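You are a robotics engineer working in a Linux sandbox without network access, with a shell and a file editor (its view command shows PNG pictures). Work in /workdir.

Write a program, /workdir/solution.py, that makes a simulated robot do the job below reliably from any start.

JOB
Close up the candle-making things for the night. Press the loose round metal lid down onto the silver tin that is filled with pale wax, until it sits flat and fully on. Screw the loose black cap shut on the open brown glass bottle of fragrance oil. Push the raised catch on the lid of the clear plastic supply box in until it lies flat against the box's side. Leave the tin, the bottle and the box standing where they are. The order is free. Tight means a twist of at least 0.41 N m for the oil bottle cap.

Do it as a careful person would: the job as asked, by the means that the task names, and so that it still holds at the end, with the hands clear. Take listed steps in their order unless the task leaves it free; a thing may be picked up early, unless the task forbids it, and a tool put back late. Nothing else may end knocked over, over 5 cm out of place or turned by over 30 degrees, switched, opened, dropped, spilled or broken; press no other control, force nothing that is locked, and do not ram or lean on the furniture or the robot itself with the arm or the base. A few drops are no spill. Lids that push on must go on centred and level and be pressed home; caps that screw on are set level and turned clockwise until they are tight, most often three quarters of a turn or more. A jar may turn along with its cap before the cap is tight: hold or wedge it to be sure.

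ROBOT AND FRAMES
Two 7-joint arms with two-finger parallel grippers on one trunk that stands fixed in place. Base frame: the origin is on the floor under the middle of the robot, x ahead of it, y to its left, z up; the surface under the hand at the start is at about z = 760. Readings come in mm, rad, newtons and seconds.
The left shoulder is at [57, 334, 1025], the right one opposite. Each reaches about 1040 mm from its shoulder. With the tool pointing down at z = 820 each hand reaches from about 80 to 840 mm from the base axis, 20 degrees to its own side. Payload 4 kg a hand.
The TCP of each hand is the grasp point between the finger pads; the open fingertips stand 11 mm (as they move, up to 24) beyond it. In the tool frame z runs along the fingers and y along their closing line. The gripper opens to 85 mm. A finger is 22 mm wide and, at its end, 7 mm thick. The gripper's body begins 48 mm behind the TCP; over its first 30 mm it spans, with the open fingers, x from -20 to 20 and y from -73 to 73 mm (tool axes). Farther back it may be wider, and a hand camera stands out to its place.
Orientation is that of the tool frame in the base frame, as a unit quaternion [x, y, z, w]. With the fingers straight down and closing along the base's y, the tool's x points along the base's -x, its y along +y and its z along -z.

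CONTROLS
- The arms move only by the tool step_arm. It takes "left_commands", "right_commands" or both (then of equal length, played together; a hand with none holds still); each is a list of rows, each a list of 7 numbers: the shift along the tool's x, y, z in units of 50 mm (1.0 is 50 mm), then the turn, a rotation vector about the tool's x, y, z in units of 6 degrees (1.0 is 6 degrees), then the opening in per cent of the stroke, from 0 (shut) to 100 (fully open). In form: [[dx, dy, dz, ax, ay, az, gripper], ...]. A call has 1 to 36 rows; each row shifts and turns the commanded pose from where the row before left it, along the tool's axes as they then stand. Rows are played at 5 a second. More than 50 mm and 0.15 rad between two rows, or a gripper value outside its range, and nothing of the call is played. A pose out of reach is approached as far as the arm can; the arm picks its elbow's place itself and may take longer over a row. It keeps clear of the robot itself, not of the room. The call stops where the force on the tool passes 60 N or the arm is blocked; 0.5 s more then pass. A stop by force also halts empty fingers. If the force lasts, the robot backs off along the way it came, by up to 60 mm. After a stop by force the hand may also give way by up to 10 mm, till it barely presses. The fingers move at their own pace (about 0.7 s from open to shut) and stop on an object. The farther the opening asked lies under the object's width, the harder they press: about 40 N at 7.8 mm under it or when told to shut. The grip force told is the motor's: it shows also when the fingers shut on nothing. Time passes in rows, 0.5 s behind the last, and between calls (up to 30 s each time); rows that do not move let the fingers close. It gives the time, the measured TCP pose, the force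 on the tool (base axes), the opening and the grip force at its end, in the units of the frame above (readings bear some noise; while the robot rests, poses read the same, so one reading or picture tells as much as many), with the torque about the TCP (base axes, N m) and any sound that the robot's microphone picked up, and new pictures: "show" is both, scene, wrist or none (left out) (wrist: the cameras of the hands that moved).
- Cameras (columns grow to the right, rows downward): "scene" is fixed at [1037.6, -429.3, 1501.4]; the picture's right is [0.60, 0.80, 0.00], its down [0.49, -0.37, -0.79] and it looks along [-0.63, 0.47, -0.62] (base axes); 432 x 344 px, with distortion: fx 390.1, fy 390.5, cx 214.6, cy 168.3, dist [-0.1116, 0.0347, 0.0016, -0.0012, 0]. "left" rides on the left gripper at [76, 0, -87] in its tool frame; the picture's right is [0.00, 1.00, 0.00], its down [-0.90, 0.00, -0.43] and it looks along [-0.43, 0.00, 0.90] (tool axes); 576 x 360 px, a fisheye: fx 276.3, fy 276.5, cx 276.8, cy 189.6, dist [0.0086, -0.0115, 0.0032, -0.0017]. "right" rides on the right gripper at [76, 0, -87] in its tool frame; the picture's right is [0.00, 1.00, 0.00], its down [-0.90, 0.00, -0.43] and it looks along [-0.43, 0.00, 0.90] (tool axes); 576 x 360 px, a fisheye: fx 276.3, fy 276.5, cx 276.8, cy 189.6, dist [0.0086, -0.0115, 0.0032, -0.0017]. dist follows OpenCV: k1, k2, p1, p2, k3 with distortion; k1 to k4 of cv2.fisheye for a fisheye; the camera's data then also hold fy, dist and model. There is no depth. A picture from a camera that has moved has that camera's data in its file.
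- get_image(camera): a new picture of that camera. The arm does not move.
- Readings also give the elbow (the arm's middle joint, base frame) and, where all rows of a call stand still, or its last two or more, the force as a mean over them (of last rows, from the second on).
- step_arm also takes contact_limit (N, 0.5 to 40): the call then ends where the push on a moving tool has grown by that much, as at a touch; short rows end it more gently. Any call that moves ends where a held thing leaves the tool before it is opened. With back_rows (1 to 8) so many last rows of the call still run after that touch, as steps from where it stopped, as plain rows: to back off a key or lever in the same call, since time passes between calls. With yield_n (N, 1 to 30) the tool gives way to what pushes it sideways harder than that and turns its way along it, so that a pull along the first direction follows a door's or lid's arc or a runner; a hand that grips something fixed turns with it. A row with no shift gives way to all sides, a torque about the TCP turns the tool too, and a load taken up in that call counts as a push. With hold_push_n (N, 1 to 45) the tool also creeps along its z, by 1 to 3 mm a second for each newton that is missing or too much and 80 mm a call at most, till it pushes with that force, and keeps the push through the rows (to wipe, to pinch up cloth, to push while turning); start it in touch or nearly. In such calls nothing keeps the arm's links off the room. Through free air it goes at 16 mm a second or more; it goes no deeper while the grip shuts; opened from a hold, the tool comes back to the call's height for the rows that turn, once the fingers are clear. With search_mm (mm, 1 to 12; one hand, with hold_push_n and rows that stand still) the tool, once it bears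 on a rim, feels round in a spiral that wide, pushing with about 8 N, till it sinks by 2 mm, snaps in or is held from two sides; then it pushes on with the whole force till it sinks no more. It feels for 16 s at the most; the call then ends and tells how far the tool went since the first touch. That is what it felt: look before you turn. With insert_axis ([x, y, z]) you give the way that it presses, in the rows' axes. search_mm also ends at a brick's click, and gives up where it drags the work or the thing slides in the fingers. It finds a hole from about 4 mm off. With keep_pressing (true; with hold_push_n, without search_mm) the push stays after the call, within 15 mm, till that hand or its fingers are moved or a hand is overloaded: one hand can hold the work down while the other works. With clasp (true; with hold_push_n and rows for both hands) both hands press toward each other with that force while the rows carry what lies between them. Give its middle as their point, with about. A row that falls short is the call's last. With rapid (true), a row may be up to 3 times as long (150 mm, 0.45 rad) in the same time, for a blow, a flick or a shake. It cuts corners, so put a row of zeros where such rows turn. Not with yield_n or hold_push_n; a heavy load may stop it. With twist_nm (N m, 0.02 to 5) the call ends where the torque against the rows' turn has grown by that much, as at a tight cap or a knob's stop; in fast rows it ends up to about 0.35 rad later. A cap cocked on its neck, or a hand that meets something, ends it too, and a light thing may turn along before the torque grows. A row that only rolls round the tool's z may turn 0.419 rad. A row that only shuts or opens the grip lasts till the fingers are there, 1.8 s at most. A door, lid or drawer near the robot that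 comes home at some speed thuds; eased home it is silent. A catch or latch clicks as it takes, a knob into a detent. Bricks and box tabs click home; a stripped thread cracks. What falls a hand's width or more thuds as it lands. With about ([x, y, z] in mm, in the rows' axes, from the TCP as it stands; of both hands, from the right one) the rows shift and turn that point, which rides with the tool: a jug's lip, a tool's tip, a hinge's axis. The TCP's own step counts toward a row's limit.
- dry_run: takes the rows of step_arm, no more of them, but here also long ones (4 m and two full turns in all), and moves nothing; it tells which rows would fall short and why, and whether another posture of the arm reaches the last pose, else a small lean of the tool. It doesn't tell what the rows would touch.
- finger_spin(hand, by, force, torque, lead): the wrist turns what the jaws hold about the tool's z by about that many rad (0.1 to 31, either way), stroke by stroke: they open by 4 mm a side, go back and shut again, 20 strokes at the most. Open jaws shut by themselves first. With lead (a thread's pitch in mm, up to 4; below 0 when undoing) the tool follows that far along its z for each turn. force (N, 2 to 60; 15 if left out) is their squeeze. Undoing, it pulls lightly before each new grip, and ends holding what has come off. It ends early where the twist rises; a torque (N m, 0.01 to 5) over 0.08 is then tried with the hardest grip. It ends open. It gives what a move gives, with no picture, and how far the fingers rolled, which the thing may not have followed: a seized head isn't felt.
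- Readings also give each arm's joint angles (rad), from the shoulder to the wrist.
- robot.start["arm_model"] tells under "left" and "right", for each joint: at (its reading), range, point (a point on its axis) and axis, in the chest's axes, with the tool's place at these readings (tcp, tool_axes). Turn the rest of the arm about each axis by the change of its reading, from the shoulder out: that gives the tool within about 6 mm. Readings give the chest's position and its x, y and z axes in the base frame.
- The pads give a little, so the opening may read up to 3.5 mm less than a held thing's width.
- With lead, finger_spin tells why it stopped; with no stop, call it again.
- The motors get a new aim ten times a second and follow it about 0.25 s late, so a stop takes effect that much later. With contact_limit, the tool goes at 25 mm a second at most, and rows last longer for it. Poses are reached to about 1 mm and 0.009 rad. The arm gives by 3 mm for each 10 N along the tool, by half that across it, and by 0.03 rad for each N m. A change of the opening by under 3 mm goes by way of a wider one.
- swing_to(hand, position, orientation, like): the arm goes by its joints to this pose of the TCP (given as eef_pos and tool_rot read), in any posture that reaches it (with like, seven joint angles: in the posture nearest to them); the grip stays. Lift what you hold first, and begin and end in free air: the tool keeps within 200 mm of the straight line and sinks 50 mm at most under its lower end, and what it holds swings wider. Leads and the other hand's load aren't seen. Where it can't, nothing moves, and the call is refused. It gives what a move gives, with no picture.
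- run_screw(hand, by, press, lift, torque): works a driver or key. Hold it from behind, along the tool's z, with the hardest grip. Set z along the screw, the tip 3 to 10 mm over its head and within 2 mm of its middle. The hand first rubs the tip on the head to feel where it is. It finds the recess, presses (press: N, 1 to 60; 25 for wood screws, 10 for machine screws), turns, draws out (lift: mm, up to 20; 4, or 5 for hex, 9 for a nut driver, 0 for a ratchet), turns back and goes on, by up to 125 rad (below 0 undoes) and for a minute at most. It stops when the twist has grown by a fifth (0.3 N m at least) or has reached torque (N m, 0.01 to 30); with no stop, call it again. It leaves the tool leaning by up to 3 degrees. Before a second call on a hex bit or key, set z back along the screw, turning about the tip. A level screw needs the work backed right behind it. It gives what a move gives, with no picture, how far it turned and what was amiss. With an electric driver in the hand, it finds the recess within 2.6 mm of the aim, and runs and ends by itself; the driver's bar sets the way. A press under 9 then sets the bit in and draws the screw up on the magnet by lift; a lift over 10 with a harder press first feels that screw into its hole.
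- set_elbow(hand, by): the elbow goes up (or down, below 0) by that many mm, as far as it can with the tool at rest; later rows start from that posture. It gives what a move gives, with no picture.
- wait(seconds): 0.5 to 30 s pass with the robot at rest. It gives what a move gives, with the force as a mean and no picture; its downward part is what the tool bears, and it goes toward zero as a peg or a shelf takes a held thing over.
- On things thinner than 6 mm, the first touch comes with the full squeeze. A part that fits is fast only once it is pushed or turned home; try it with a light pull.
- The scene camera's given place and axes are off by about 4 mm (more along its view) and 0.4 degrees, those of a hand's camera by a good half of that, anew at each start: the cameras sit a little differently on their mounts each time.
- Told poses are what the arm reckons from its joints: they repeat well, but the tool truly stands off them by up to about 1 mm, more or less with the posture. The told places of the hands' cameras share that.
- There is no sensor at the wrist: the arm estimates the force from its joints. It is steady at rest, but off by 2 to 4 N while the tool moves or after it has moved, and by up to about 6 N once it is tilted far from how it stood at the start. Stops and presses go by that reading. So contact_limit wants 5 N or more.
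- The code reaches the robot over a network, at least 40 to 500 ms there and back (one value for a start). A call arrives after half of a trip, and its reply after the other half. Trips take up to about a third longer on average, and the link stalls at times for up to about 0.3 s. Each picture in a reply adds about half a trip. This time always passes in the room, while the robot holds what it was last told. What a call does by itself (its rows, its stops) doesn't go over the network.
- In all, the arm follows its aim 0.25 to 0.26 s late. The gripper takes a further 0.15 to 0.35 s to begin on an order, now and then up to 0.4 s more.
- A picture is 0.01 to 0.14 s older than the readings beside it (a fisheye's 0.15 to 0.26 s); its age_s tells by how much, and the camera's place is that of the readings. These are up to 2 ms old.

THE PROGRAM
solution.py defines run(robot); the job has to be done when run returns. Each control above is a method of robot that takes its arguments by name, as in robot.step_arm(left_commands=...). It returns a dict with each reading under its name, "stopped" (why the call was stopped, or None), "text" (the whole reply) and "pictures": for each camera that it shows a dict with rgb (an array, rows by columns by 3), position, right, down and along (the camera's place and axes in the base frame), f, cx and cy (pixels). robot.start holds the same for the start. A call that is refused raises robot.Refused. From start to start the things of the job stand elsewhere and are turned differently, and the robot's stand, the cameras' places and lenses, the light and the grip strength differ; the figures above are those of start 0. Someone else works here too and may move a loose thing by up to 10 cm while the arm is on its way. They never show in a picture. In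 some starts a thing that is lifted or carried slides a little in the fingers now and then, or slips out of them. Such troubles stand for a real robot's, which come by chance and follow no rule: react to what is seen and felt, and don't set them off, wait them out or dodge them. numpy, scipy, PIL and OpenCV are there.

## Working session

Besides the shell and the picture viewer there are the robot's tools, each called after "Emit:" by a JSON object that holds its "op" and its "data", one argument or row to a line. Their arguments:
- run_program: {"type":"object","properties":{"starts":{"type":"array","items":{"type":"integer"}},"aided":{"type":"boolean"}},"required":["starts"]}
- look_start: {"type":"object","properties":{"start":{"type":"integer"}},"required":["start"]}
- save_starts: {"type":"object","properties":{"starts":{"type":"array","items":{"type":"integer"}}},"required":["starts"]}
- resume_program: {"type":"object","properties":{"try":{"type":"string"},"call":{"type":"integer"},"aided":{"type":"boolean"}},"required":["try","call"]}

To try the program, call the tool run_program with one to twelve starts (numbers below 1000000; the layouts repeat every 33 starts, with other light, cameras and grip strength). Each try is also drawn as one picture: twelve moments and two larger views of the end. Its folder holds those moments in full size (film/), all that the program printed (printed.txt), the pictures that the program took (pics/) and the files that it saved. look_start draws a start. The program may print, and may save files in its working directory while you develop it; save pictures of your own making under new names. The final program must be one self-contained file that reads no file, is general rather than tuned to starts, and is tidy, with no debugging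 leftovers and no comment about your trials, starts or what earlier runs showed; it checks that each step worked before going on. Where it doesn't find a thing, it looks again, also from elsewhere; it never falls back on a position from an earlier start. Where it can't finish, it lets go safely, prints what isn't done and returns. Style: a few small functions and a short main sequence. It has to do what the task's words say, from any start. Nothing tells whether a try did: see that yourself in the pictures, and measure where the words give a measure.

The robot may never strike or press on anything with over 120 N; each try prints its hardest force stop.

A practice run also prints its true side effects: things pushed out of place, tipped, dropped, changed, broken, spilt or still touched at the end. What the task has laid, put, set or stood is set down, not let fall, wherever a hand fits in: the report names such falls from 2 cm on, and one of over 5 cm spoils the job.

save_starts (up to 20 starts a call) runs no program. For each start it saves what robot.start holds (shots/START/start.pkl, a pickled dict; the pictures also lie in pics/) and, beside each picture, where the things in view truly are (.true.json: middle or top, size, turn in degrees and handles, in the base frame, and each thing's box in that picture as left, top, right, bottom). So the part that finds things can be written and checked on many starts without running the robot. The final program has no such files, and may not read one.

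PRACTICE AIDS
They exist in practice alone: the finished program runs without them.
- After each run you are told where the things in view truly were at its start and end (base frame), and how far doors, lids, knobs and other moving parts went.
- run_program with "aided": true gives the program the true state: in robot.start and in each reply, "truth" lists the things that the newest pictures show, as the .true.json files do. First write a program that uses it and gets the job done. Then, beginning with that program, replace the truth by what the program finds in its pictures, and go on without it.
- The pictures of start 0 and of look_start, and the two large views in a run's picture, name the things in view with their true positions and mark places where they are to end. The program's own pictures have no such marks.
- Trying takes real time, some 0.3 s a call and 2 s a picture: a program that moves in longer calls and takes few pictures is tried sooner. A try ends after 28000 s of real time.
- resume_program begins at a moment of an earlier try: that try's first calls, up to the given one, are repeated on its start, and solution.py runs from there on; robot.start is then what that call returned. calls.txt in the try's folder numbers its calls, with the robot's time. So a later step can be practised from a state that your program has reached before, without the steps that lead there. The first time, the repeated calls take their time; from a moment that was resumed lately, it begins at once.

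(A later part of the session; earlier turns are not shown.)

View /workdir/dev/wr.png

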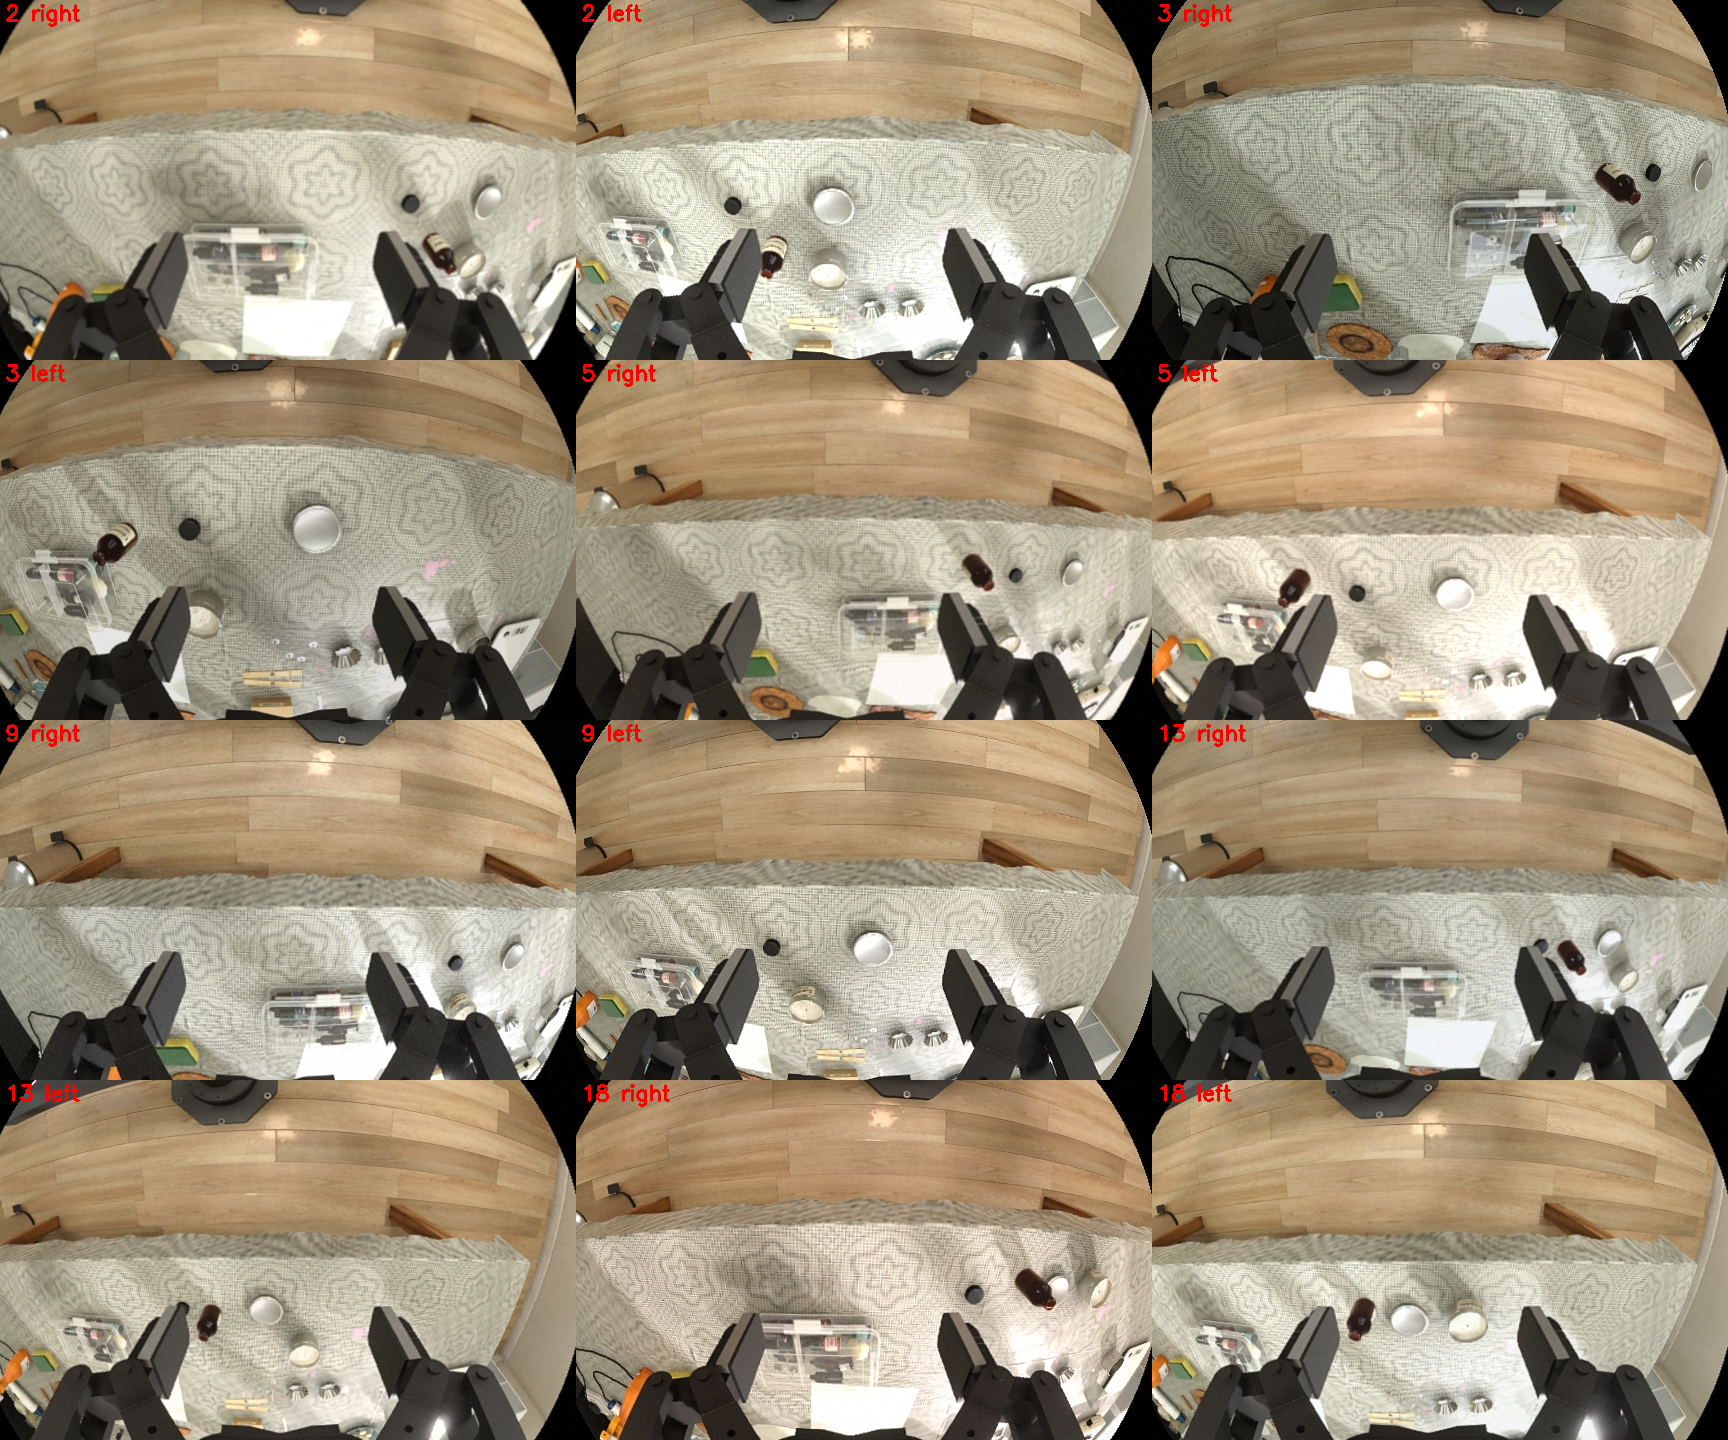

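View /workdir/dev/scene1.png

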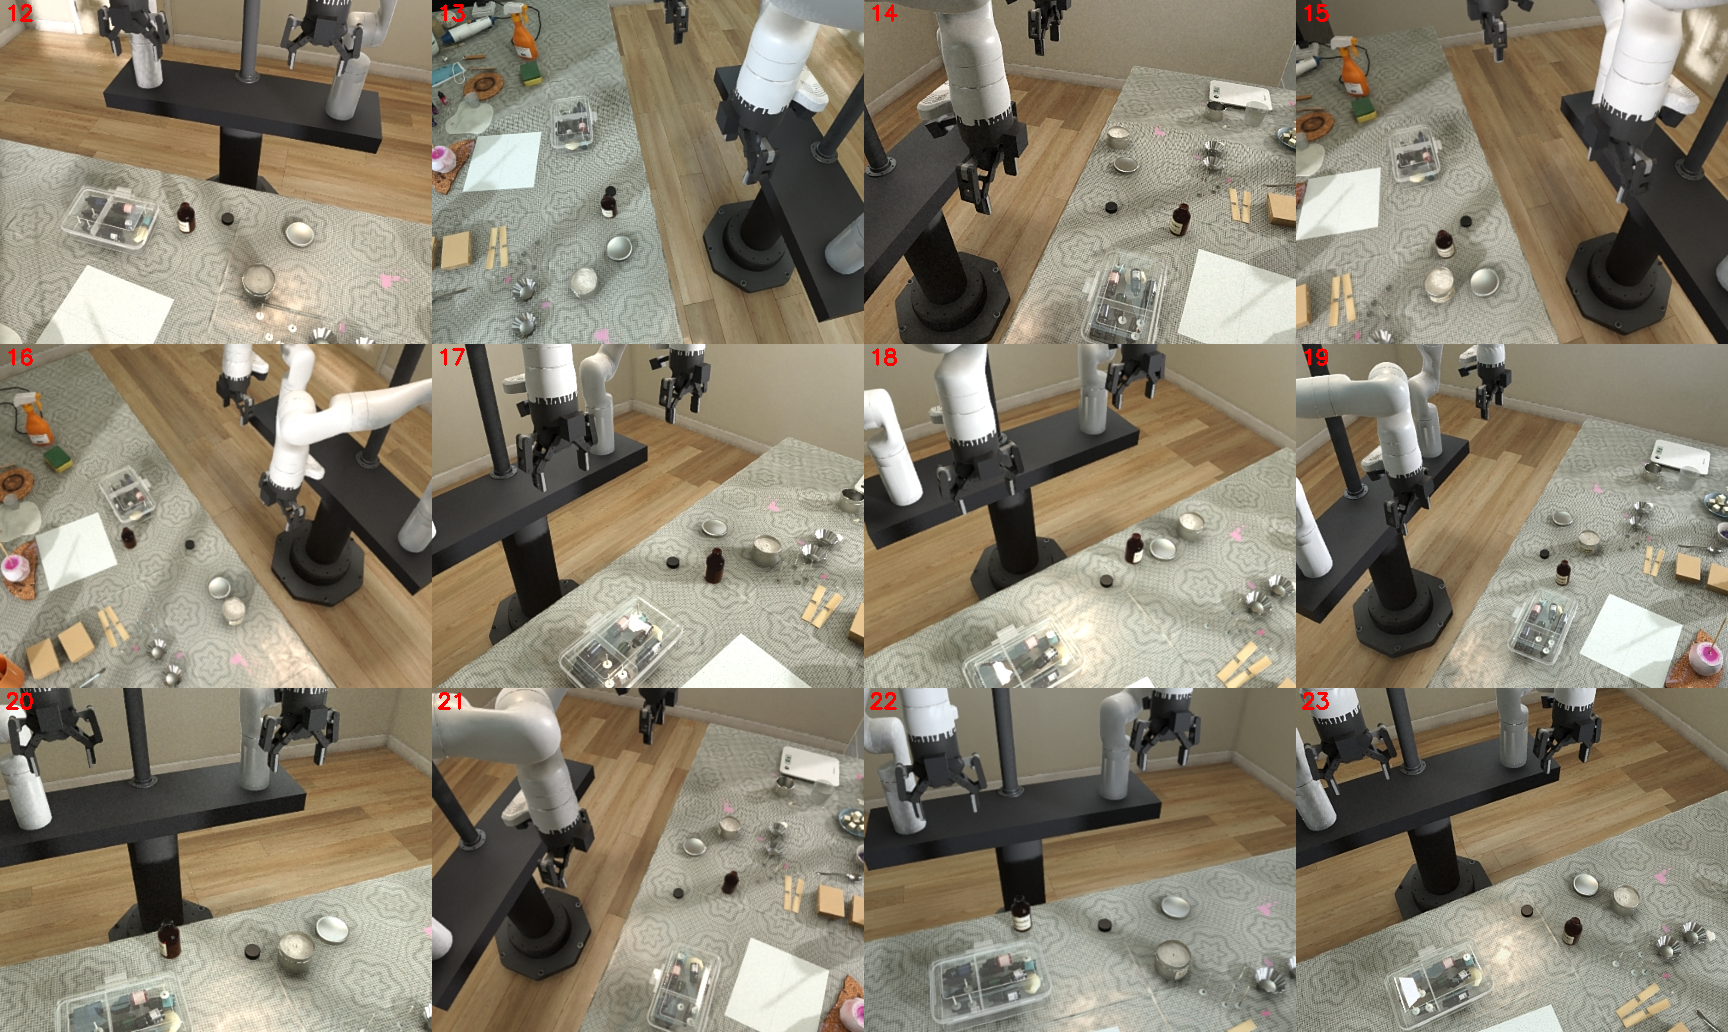

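```bash
cd /workdir; cat > dev/lib.py <<'E'
import numpy as np, cv2, pickle
from scipy.spatial.transform import Rotation as Rot
TABLE=760.
def frame(yaw=0., lean=0.):
    """tool down, camera behind; yaw = heading the camera looks to; lean = fingers swing toward the heading"""
    return Rot.from_euler('z',yaw,degrees=True)*Rot.from_euler('y',-lean,degrees=True)*Rot.from_quat([0,1,0,0])
class Bot:
    def __init__(s,robot):
        s.r=robot; s.last=robot.start; s.grip={h:(100. if robot.start[h+'_opening']>83 else 0.) for h in('left','right')}; s.pics=[]
    def pose(s,h): return np.array(s.last[h+'_eef_pos'],float),Rot.from_quat(s.last[h+'_tool_rot'])
    def rows(s,h,p1,R1=None,grip=None,step=40.,turn=0.12,n=None,p0=None,R0=None):
        if p0 is None: p0,R0=s.pose(h)
        if R1 is None: R1=R0
        if grip is not None: s.grip[h]=grip
        p1=np.array(p1,float)
        rv=(R0.inv()*R1).as_rotvec()
        n=n or max(1,int(np.ceil(max(np.linalg.norm(p1-p0)/step,np.linalg.norm(rv)/turn))))
        out=[]
        for i in range(n):
            Ri=R0*Rot.from_rotvec(rv*i/n)
            out.append([*(Ri.inv().apply((p1-p0)/n)/50),*(np.degrees(rv/n)/6),s.grip[h]])
        return [[float(v) for v in r] for r in out]
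    def step(s,h,rows,**kw):
        while rows:
            k=dict(kw)
            if len(rows)>36: k.pop('show',None)
            s.last=s.r.step_arm(**{h+'_commands':rows[:36]},**k); rows=rows[36:]
            if s.last['stopped']: print('STOP',s.last['stopped']); break
        return s.last
    def go(s,h,p,R=None,grip=None,step=40.,turn=0.12,**kw):
        r=s.step(h,s.rows(h,p,R,grip,step,turn),**kw)
        q,Q=s.pose(h)
        print('go',h,np.round(p,1),'err',np.round(q-p,1),'ang',None if R is None else np.round(np.degrees((Q*R.inv()).as_rotvec()),2),'F',r[h+'_ft_force'],'T',r[h+'_torque'],'open',r[h+'_opening'],r[h+'_grasp_force'],'t',r['time'])
        return r
    def still(s,h,n=2,grip=None,**kw):
        if grip is not None: s.grip[h]=grip
        return s.step(h,[[0,0,0,0,0,0,float(s.grip[h])]]*n,**kw)
    def shot(s,c,tag=''):
        r=s.r.get_image(camera=c); p=r['pictures'][c]; p['tag']=tag; p['cam']=c
        if c!='scene': p['tcp']=s.last[c+'_eef_pos']; p['rot']=s.last[c+'_tool_rot']
        s.pics.append(p); pickle.dump(s.pics,open('pics.pkl','wb')); return p
E
cat > dev/e1.py <<'E'
def run(robot):
    b=Bot(robot)
    print([t['name'] for t in robot.start['truth']] if isinstance(robot.start['truth'],list) else robot.start['truth'].keys())
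    tin=np.array([712,35,804.]);bot=np.array([588,-75,840.]);lid=np.array([580,200,772.]);cap=np.array([580,30,772.]);cat=np.array([598,-220,813.])
    b.go('left',lid+[0,0,60],frame()); b.shot('left','lid')
    b.go('left',lid+[-40,0,50],frame(0,35)); b.shot('left','lidside')
    b.go('left',lid+[0,0,150],frame())
    b.go('left',tin+[0,0,100],frame())
    b.go('left',tin+[0,0,50],frame()); b.shot('left','tin')
    b.go('left',cap+[0,0,150],frame())
    b.go('left',cap+[0,0,50],frame(-90)); b.shot('left','cap')
    b.go('left',cap+[0,0,150],frame(-90))
    b.go('left',[500,350,1000],frame())
    b.go('right',bot+[0,0,100],frame())
    b.go('right',bot+[0,0,30],frame()); b.shot('right','bottle')
    b.go('right',cat+[0,0,100],frame())
    b.go('right',cat+[0,0,50],frame()); b.shot('right','catch')
    b.go('right',cat+[-50,0,20],frame(0,45)); b.shot('right','catch2'); b.shot('scene')
    b.go('right',cat+[-40,0,100],frame(0))
    b.go('right',cat+[-40,0,50],frame(80)); b.shot('right','catch3')
    print(b.last['text'])
E
cat dev/lib.py dev/e1.py > solution.py
```

```text
(no output)
```

Emit:
{"op": "run_program", "data": {
  "starts": [3],
  "aided": true
}}

```text
start 3: the program ran to its end; ended at 40 s after 25 calls; force stops 0; side effects: none; picture: runs/004_start3/film.png
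truly, at the start (base frame, mm): lavender tin candle middle [712.0, 35.0, 782.0], turned 123.0 degrees; fragrance oil bottle middle [588.0, -75.0, 800.0], turned -108.0 degrees; supply box catch middle [598.0, -220.0, 813.0], turned to 80.0 degrees (shut 0.0, open 80.0); dye bottle cap middle [639.0, -289.0, 805.0], turned -176.0 degrees; dye bottle middle [638.0, -272.0, 805.0], turned -176.0 degrees; tin lid middle [580.0, 200.0, 766.0], turned -90.0 degrees; supply box lid middle [669.0, -220.0, 829.0], turned to -0.0 degrees (shut 0.0, open 115.0); dye bottle cap middle [630.0, -294.0, 774.0], turned 3.0 degrees; dye bottle cap middle [637.0, -217.0, 805.0], turned -178.0 degrees; dye bottle middle [629.0, -277.0, 774.0], turned 3.0 degrees; long tealight wick middle [672.0, -260.0, 810.0], turned -90.0 degrees; oil bottle cap middle [580.0, 30.0, 766.0], turned -90.0 degrees; dye bottle cap middle [657.0, -298.0, 774.0], turned 2.0 degrees; dye bottle middle [637.0, -200.0, 805.0], turned -178.0 degrees; long tealight wick middle [700.0, -282.0, 810.0], turned -90.0 degrees; dye bottle middle [657.0, -281.0, 774.0], turned 2.0 degrees
truly, at the end (base frame, mm): lavender tin candle middle [712.0, 35.0, 782.0], turned 123.0 degrees; fragrance oil bottle middle [588.0, -75.0, 800.0], turned -108.0 degrees; supply box catch middle [598.0, -220.0, 813.0], turned to 80.0 degrees (shut 0.0, open 80.0); dye bottle cap middle [637.0, -217.0, 805.0], turned -178.0 degrees; dye bottle middle [637.0, -200.0, 805.0], turned -178.0 degrees; dye bottle middle [638.0, -272.0, 805.0], turned -176.0 degrees; supply box lid middle [669.0, -220.0, 829.0], turned to -0.0 degrees (shut 0.0, open 115.0); dye bottle middle [627.0, -216.0, 774.0], turned -178.0 degrees; dye bottle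 cap middle [627.0, -233.0, 774.0], turned -178.0 degrees; dye bottle cap middle [639.0, -289.0, 805.0], turned -176.0 degrees; long tealight wick middle [638.0, -148.0, 810.0], turned -90.0 degrees; dye bottle middle [629.0, -277.0, 774.0], turned 3.0 degrees; dye bottle cap middle [634.0, -172.0, 774.0], turned 172.0 degrees; lift-out tray middle [670.0, -220.0, 804.0], turned -90.0 degrees; dye bottle cap middle [630.0, -294.0, 774.0], turned 3.0 degrees; long tealight wick middle [672.0, -260.0, 810.0], turned -90.0 degrees
truly, parts that move: supply box catch turns from 0 (shut) to 80 (open) degrees: 80 at the start, 80 to 80 on the way, 80 at the end; supply box lid turns from 0 (shut) to 115 (open) degrees: -0 at the start, -0 to -0 on the way, -0 at the end
54.] err [ 1.8 -0.7  1.8] ang [0.   0.34 0.  ] F [3.0, -1.1, 1.7] T [0.08, 0.53, 0.03] open 85.1 0.0 t 11.6
go left [580.  30. 922.] err [ 0.3 -1.1 -1.6] ang [ 0.    0.   -0.11] F [2.6, -1.8, 1.4] T [0.17, 0.46, -0.02] open 85.1 0.1 t 14.3
go left [580.  30. 822.] err [ 0.3  1.1 27.5] ang [ 0.08  0.08 24.5 ] F [0.2, -2.0, 0.4] T [0.35, 0.04, -0.01] open 85.1 0.1 t 18.4
go left [580.  30. 922.] err [ -0.3   2.2 -71.2] ang [ 0.08  0.08 24.5 ] F [0.5, -1.3, -0.4] T [0.2, 0.01, -0.03] open 85.1 0.1 t 19.4
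go left [ 500  350 1000] err [-0.8  0.1  0.1] ang [-0.11  0.23 -0.23] F [0.6, -3.6, 0.8] T [0.6, 0.13, -0.05] open 85.1 0.0 t 22.1
go right [588. -75. 940.] err [-0.2 -1.3 -0.1] ang [ 0.   -0.11  0.  ] F [1.5, -0.6, 0.5] T [0.08, 0.26, -0.15] open 85.1 0.3 t 25.1
go right [588. -75. 870.] err [0.  0.9 0.3] ang [ 0.   -0.11  0.  ] F [0.6, 0.2, 1.5] T [-0.15, -0.04, -0.17] open 85.1 0.1 t 26.9
go right [ 598. -220.  913.] err [-0.2  0.   0.4] ang [0.34 0.11 0.11] F [0.7, 2.0, -0.6] T [-0.33, 0.14, -0.07] open 85.1 0.1 t 28.4
go right [ 598. -220.  863.] err [0.3 0.4 0.1] ang [-0.34  0.23  0.11] F [0.4, -0.4, 1.1] T [0.04, 0.1, -0.27] open 85.1 0.0 t 29.5
go right [ 548. -220.  833.] err [ 0.  -0.3 -0.4] ang [-0.02 -0.18 -0.26] F [-2.2, 2.9, -0.7] T [-0.44, -0.36, -0.34] open 85.1 0.1 t 32.5
go right [ 558. -220.  913.] err [ 0.  -1.3 -1.2] ang [ 0.   -0.34  0.11] F [1.4, -0.1, 0.2] T [0.03, 0.22, -0.09] open 85.1 0.0 t 36.2
go right [ 558. -220.  863.] err [-0.8 -0.1 10.5] ang [ -0.06   0.25 -16.91] F [0.3, -0.2, 0.0] T [0.14, 0.06, 0.1] open 85.1 0.0 t 39.6
time: 39.6
left_eef_pos: [499.6, 349.8, 999.7]
left_tool_rot: [0.002, 1.0, -0.001, -0.002]
left_ft_force: [-0.1, -2.1, 0.9]
left_torque: [0.41, -0.01, -0.05]
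left_opening: 85.1
left_grasp_force: 0.0
left_joint angles: [-0.777, 1.018, -1.752, 1.545, 1.011, 1.742, 2.278]
left_elbow: [303.9, 588.1, 1250.9]
right_eef_pos: [557.2, -220.1, 873.5]
right_tool_rot: [-0.523, 0.852, 0.001, -0.002]
right_ft_force: [0.3, -0.2, 0.0]
right_torque: [0.14, 0.06, 0.1]
right_opening: 85.1
right_grasp_force: 0.0
right_joint angles: [-0.319, 1.566, -2.047, 1.51, 1.592, 2.049, 3.054]
right_elbow: [454.9, -476.0, 1032.9]
right hand out of reach, approached as far as the arm can: row 10 (row 10: joint 6, 7 at its end (1 is at the shoulder); short by 2.0 mm and 0.052 rad)
right joints allow a turn about the tool's z of: [6.109, 0.0]
chest position: [0.1, -0.0, 1024.8]
chest axes: [[1.0, 0.0, 0.0], [0.0, 1.0, 0.0], [0.0, 0.0, 1.0]]
```

```bash
cd /workdir; ls runs/004_start3 runs/004_start3/pics; head -8 runs/004_start3/printed.txt; cat > dev/show.py <<'E'
import pickle,sys,numpy as np,cv2,glob
def tile(ims,n):
    H=max(i.shape[0] for i in ims);W=max(i.shape[1] for i in ims)
    ims=[cv2.copyMakeBorder(i,0,H-i.shape[0],0,W-i.shape[1],0) for i in ims]
    while len(ims)%n: ims.append(np.zeros_like(ims[0]))
    return np.vstack([np.hstack(ims[i:i+n]) for i in range(0,len(ims),n)])
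if __name__=='__main__':
    d=glob.glob(f'runs/{sys.argv[1]}_*')[0]
    fs=sorted(glob.glob(d+'/pics/*.png'))
    fs=[f for f in fs if '/000_' not in f]
    if len(sys.argv)>2: fs=[fs[int(i)] for i in sys.argv[2].split(',')]
    ims=[]
    for k,f in enumerate(fs):
        im=cv2.imread(f); cv2.putText(im,f.split('/')[-1],(5,20),0,0.6,(0,0,255),2); ims.append(im)
    cv2.imwrite('dev/v.png',tile(ims,min(3,len(ims))))
E
python3 dev/show.py 004
```

```text
runs/004_start3:
calls.txt
film
film.png
pics
pics.pkl
printed.txt
solution.py

runs/004_start3/pics:
000_left.json
000_left.png
000_right.json
000_right.png
000_scene.json
000_scene.png
002_left.json
002_left.png
004_left.json
004_left.png
009_left.json
009_left.png
013_left.json
013_left.png
020_right.json
020_right.png
023_right.json
023_right.png
026_right.json
026_right.png
027_scene.json
027_scene.png
031_right.json
031_right.png
['lavender tin candle', 'fragrance oil bottle', 'supply box catch', 'dye bottle cap', 'dye bottle', 'tin lid', 'supply box lid', 'dye bottle cap', 'dye bottle cap', 'dye bottle', 'long tealight wick', 'oil bottle cap', 'dye bottle cap', 'dye bottle', 'long tealight wick', 'dye bottle']
go left [580. 200. 832.] err [-0.4  0.4 -0.7] ang [ 0.    0.23 -0.23] F [2.3, -1.2, 1.4] T [0.19, 0.38, 0.13] open 85.1 0.1 t 1.8
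go left [540. 200. 822.] err [ 0.2 -1.1  1.5] ang [-0.21 -0.17  0.29] F [-0.6, -2.8, 1.4] T [0.36, -0.03, 0.18] open 85.1 0.1 t 4.8
go left [580. 200. 922.] err [-0.1  0.1 -0.9] ang [0.   0.   0.23] F [2.2, -2.0, 2.4] T [0.32, 0.34, 0.01] open 85.1 0.1 t 8.3
go left [712.  35. 904.] err [-2.7  0.6 -1.7] ang [ 0.11 -0.46 -0.11] F [1.7, -1.9, 1.3] T [0.17, 0.37, -0.04] open 85.1 0.0 t 10.6
go left [712.  35. 854.] err [ 1.8 -0.7  1.8] ang [0.   0.34 0.  ] F [3.0, -1.1, 1.7] T [0.08, 0.53, 0.03] open 85.1 0.0 t 11.6
go left [580.  30. 922.] err [ 0.3 -1.1 -1.6] ang [ 0.    0.   -0.11] F [2.6, -1.8, 1.4] T [0.17, 0.46, -0.02] open 85.1 0.1 t 14.3
go left [580.  30. 822.] err [ 0.3  1.1 27.5] ang [ 0.08  0.08 24.5 ] F [0.2, -2.0, 0.4] T [0.35, 0.04, -0.01] open 85.1 0.1 t 18.4
```

View /workdir/dev/v.png

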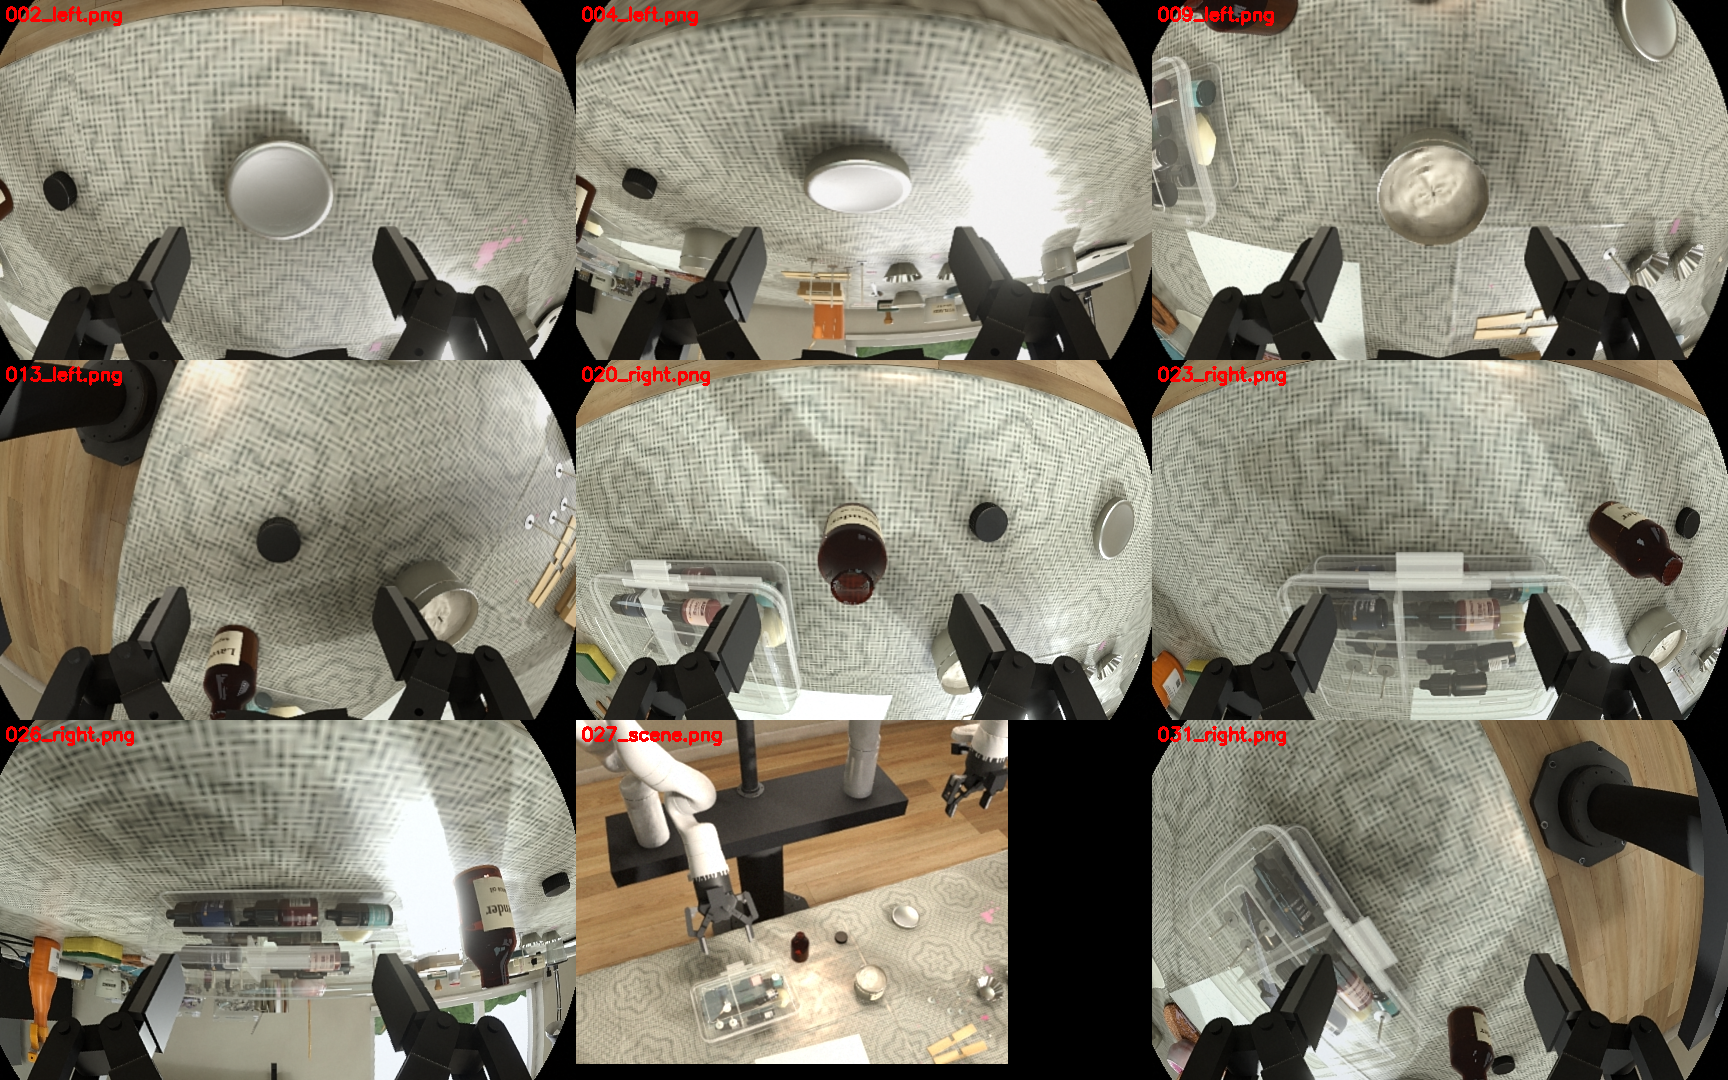

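```bash
cd /workdir; cat > dev/lib.py <<'E'
import numpy as np, cv2, pickle
from scipy.spatial.transform import Rotation as Rot
TABLE=760.
def frame(yaw=0., lean=0., flip=False):
    """tool down, camera behind; yaw = heading the camera looks to; lean = fingers swing toward the heading"""
    R=Rot.from_euler('z',yaw,degrees=True)*Rot.from_euler('y',-lean,degrees=True)*Rot.from_quat([0,1,0,0])
    return R*Rot.from_euler('z',180,degrees=True) if flip else R
class Bot:
    def __init__(s,robot):
        s.r=robot; s.last=robot.start; s.grip={h:(100. if robot.start[h+'_opening']>83 else 0.) for h in('left','right')}; s.pics=[]
        s.aim={h:s.pose(h) for h in s.grip}
    def pose(s,h): return np.array(s.last[h+'_eef_pos'],float),Rot.from_quat(s.last[h+'_tool_rot'])
    def rows(s,h,p1,R1=None,grip=None,step=40.,turn=0.12,n=None):
        p0,R0=s.aim[h]
        if R1 is None: R1=R0
        if grip is not None: s.grip[h]=grip
        p1=np.array(p1,float)
        rv=(R0.inv()*R1).as_rotvec()
        n=n or max(1,int(np.ceil(max(np.linalg.norm(p1-p0)/step,np.linalg.norm(rv)/turn))))
        out=[]
        for i in range(n):
            Ri=R0*Rot.from_rotvec(rv*i/n)
            out.append([*(Ri.inv().apply((p1-p0)/n)/50),*(np.degrees(rv/n)/6),s.grip[h]])
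        s.aim[h]=(p1,R1)
        return [[float(v) for v in r] for r in out]
    def step(s,h,rows,**kw):
        while rows:
            k=dict(kw)
            if len(rows)>36: k.pop('show',None)
            s.last=s.r.step_arm(**{h+'_commands':rows[:36]},**k); rows=rows[36:]
            s.notes()
            if s.last['stopped'] or 'out of reach' in s.last['text'] or 'hold_push_n' in kw:
                s.aim[h]=s.pose(h); break
        return s.last
    def notes(s):
        for l in s.last['text'].split('\n'):
            if not l.startswith(('time:','left_','right_','chest')): print('   >>',l)
    def rep(s,h,tag=''):
        r=s.last; q,Q=s.pose(h); p,R=s.aim[h]
        print(tag,h[0],np.round(q,1),'err',np.round(q-p,1),np.round(np.degrees((Q*R.inv()).as_rotvec()),1),'F',r[h+'_ft_force'],'T',r[h+'_torque'],'op',r[h+'_opening'],r[h+'_grasp_force'],'t',r['time'])
    def go(s,h,p,R=None,grip=None,step=40.,turn=0.12,tag='go',**kw):
        r=s.step(h,s.rows(h,p,R,grip,step,turn),**kw); s.rep(h,tag)
        return r
    def still(s,h,n=2,grip=None,**kw):
        if grip is not None: s.grip[h]=grip
        r=s.step(h,[[0,0,0,0,0,0,float(s.grip[h])]]*n,**kw); s.rep(h,'still'); return r
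    def swing(s,h,p,R,like=None):
        kw={} if like is None else {'like':[float(v) for v in like]}
        s.last=s.r.swing_to(hand=h,position=[float(v) for v in p],orientation=[float(v) for v in R.as_quat()],**kw); s.notes(); s.aim[h]=(np.array(p,float),R); s.rep(h,'swing'); print(s.last[h+'_joint angles'])
    def shot(s,c,tag=''):
        r=s.r.get_image(camera=c); p=r['pictures'][c]; p['tag']=tag; p['cam']=c
        if c!='scene': p['tcp']=s.last[c+'_eef_pos']; p['rot']=s.last[c+'_tool_rot']
        p['truth']=r.get('truth')
        s.pics.append(p); pickle.dump(s.pics,open('pics.pkl','wb'))
        for t in r.get('truth') or []:
            if t['name'] in('tin lid','oil bottle cap','supply box catch','lavender tin candle','fragrance oil bottle') and (not tag or any(w in t['name'] for w in tag.split())): print('      truth',{k:v for k,v in t.items() if k not in('box','size','moves','axis','shut_open')})
        return p
E
cat > dev/e2.py <<'E'
def run(robot):
    b=Bot(robot)
    tin=np.array([712,35,804.]);bot=np.array([588,-75,840.]);lid=np.array([580,200,772.]);cap=np.array([580,30,772.]);cat=np.array([598,-220,813.])
    L='left'
    b.go(L,lid+[0,0,60],frame()); b.still(L); b.still(L)
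    # feel the table at several openings
    for g in (100,83,35,0):
        b.go(L,[580,300,795],grip=g); b.still(L,3)
        b.go(L,[580,300,765],step=3,contact_limit=6); b.still(L)
        b.go(L,[580,300,795]); 
    b.go(L,lid+[0,0,60],grip=100); b.shot(L,'tin')
    b.go(L,[580,200,779],step=15); b.still(L,2,0); b.shot(L,'tin')
    b.go(L,[580,200,850],step=15); b.shot(L,'tin')
    b.go(L,[712,35,850]); b.still(L); b.shot(L,'tin')
    b.go(L,[712,35,828]); b.still(L); b.shot(L,'tin')
    for z in np.arange(826,806,-1.5):
        r=b.go(L,[712,35,z])
        if abs(r['left_ft_force'][2])>35: break
    b.shot(L,'tin')
    b.still(L,2,100); b.go(L,[712,35,870]); b.shot(L,'tin')
    b.still(L,2,0); b.go(L,[712,35,840]); b.go(L,[712,35,815],step=2,contact_limit=6); b.still(L); b.still(L,10,hold_push_n=40); b.shot(L,'tin')
    b.go(L,[712,35,870],grip=0); b.still(L,2,100); b.shot(L,'tin')
    b.go(L,[500,300,950])
    R='right'
    b.go(R,[590,-220,900],frame(),grip=0)
    b.go(R,[580,-220,850]); b.shot(R,'catch')
    for z in np.arange(842,815,-3):
        b.go(R,[580,-220,z])
    b.shot(R,'catch')
    for x in np.arange(582,600,2):
        b.go(R,[x,-220,818])
    b.shot(R,'catch')
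    b.go(R,[570,-220,818]); b.go(R,[590,-220,870],grip=100); b.shot(R,'catch')
E
cat dev/lib.py dev/e2.py > solution.py
```

```text
(no output)
```

Emit:
{"op": "run_program", "data": {
  "starts": [3],
  "aided": true
}}

```text
start 3: the program ran to its end; ended at 96 s after 90 calls; force stops 0; side effects: none; picture: runs/005_start3/film.png
truly, at the start (base frame, mm): lavender tin candle middle [712.0, 35.0, 782.0], turned 123.0 degrees; fragrance oil bottle middle [588.0, -75.0, 800.0], turned -108.0 degrees; supply box catch middle [598.0, -220.0, 813.0], turned to 80.0 degrees (shut 0.0, open 80.0); dye bottle cap middle [639.0, -289.0, 805.0], turned -176.0 degrees; dye bottle middle [638.0, -272.0, 805.0], turned -176.0 degrees; tin lid middle [580.0, 200.0, 766.0], turned -90.0 degrees; supply box lid middle [669.0, -220.0, 829.0], turned to -0.0 degrees (shut 0.0, open 115.0); dye bottle cap middle [630.0, -294.0, 774.0], turned 3.0 degrees; dye bottle cap middle [637.0, -217.0, 805.0], turned -178.0 degrees; dye bottle middle [629.0, -277.0, 774.0], turned 3.0 degrees; long tealight wick middle [672.0, -260.0, 810.0], turned -90.0 degrees; oil bottle cap middle [580.0, 30.0, 766.0], turned -90.0 degrees; dye bottle cap middle [657.0, -298.0, 774.0], turned 2.0 degrees; dye bottle middle [637.0, -200.0, 805.0], turned -178.0 degrees; long tealight wick middle [700.0, -282.0, 810.0], turned -90.0 degrees; dye bottle middle [657.0, -281.0, 774.0], turned 2.0 degrees
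truly, at the end (base frame, mm): lavender tin candle middle [713.0, 35.0, 782.0], turned 123.0 degrees; fragrance oil bottle middle [588.0, -75.0, 800.0], turned -108.0 degrees; supply box catch middle [615.0, -220.0, 806.0], turned to 26.1 degrees (shut 0.0, open 80.0); dye bottle cap middle [651.0, -217.0, 805.0], turned -178.0 degrees; dye bottle middle [650.0, -200.0, 805.0], turned -178.0 degrees; dye bottle middle [652.0, -272.0, 805.0], turned -176.0 degrees; supply box lid middle [684.0, -220.0, 829.0], turned to -0.0 degrees (shut 0.0, open 115.0); dye bottle cap middle [653.0, -289.0, 805.0], turned -176.0 degrees; dye bottle middle [649.0, -215.0, 774.0], turned -178.0 degrees; dye bottle cap middle [650.0, -233.0, 774.0], turned -178.0 degrees; long tealight wick middle [651.0, -149.0, 810.0], turned -90.0 degrees; dye bottle middle [643.0, -277.0, 774.0], turned 3.0 degrees; lift-out tray middle [684.0, -220.0, 804.0], turned -90.0 degrees; dye bottle cap middle [647.0, -172.0, 774.0], turned 172.0 degrees; long tealight wick middle [686.0, -260.0, 810.0], turned -90.0 degrees; dye bottle cap middle [696.0, -198.0, 805.0], turned 12.0 degrees
truly, parts that move: supply box catch turns from 0 (shut) to 80 (open) degrees: 80 at the start, 26.1 to 80 on the way, 26.1 at the end; supply box lid turns from 0 (shut) to 115 (open) degrees: -0 at the start, -0 to -0 on the way, -0 at the end
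': 38.6}
   >> right joints allow a turn about the tool's z of: [6.283, -0.873]
go r [ 581.6 -220.6  817.9] err [-0.4 -0.6 -0.1] [ 0.1  0.2 -0.2] F [-1.3, -0.4, 1.7] T [-0.02, -0.01, -0.04] op 0.0 23.1 t 87.0
   >> right joints allow a turn about the tool's z of: [6.283, -0.873]
go r [ 584.5 -220.4  817.7] err [ 0.5 -0.4 -0.3] [ 0.1  0.2 -0.2] F [-0.2, -1.0, 0.7] T [0.03, -0.02, -0.1] op 0.0 20.3 t 87.8
   >> right joints allow a turn about the tool's z of: [6.283, -0.873]
go r [ 586.1 -221.1  817.8] err [ 0.1 -1.1 -0.2] [ 0.2  0.1 -0.2] F [-0.7, -1.0, 1.8] T [0.07, 0.05, -0.16] op 0.0 23.6 t 88.6
   >> right joints allow a turn about the tool's z of: [6.283, -0.873]
go r [ 588.2 -220.9  818. ] err [ 0.2 -0.9  0. ] [ 0.2  0.1 -0.2] F [-0.8, -0.6, 1.8] T [-0.03, 0.07, -0.14] op 0.0 22.5 t 89.4
   >> right joints allow a turn about the tool's z of: [6.283, -0.873]
go r [ 589.4 -220.2  817.9] err [-0.6 -0.2 -0.1] [ 0.1  0.2 -0.2] F [-1.3, -0.4, 1.6] T [-0.03, 0.1, -0.13] op 0.0 21.8 t 90.3
   >> right joints allow a turn about the tool's z of: [6.283, -0.873]
go r [ 592.  -221.2  818.1] err [ 0.  -1.2  0.1] [ 0.2  0.2 -0.2] F [0.1, -0.2, 1.9] T [-0.12, 0.14, -0.21] op 0.0 22.8 t 91.1
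   >> right joints allow a turn about the tool's z of: [6.283, -0.873]
go r [ 593.5 -220.3  818. ] err [-0.5 -0.3  0. ] [ 0.1  0.2 -0.2] F [-0.1, -0.1, 2.3] T [-0.24, 0.17, -0.12] op 0.0 22.8 t 91.9
   >> right joints allow a turn about the tool's z of: [6.283, -0.873]
go r [ 596.1 -220.2  818.3] err [ 0.1 -0.2  0.3] [ 0.2  0.2 -0.2] F [-0.4, 1.1, 2.1] T [-0.2, 0.07, -0.06] op 0.0 23.4 t 92.7
   >> right joints allow a turn about the tool's z of: [6.283, -0.873]
go r [ 598.1 -220.6  817.9] err [ 0.1 -0.6 -0.1] [ 0.1  0.2 -0.2] F [0.4, 0.3, 1.3] T [-0.25, 0.28, -0.13] op 0.0 20.4 t 93.5
      truth {'name': 'supply box catch', 'centre': [615.0, -220.0, 806.0], 'handles': [[611.0, -220.0, 799.0]], 'pivot': [621.0, -220.0, 812.0], 'now': 26.1}
   >> right joints allow a turn about the tool's z of: [6.283, -0.873]
go r [ 569.6 -221.   817.9] err [-0.4 -1.  -0.1] [ 0.1  0.  -0.2] F [0.2, 0.4, 0.8] T [-0.14, 0.09, -0.13] op 0.0 20.0 t 94.5
   >> right joints allow a turn about the tool's z of: [6.283, -0.873]
go r [ 590.  -220.4  870.1] err [ 0.  -0.4  0.1] [0.1 0.  0.1] F [0.8, -0.3, 1.1] T [0.07, 0.11, -0.05] op 85.1 0.0 t 96.0
      truth {'name': 'supply box catch', 'centre': [615.0, -220.0, 806.0], 'handles': [[611.0, -220.0, 799.0]], 'pivot': [621.0, -220.0, 812.0], 'now': 26.1}
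```

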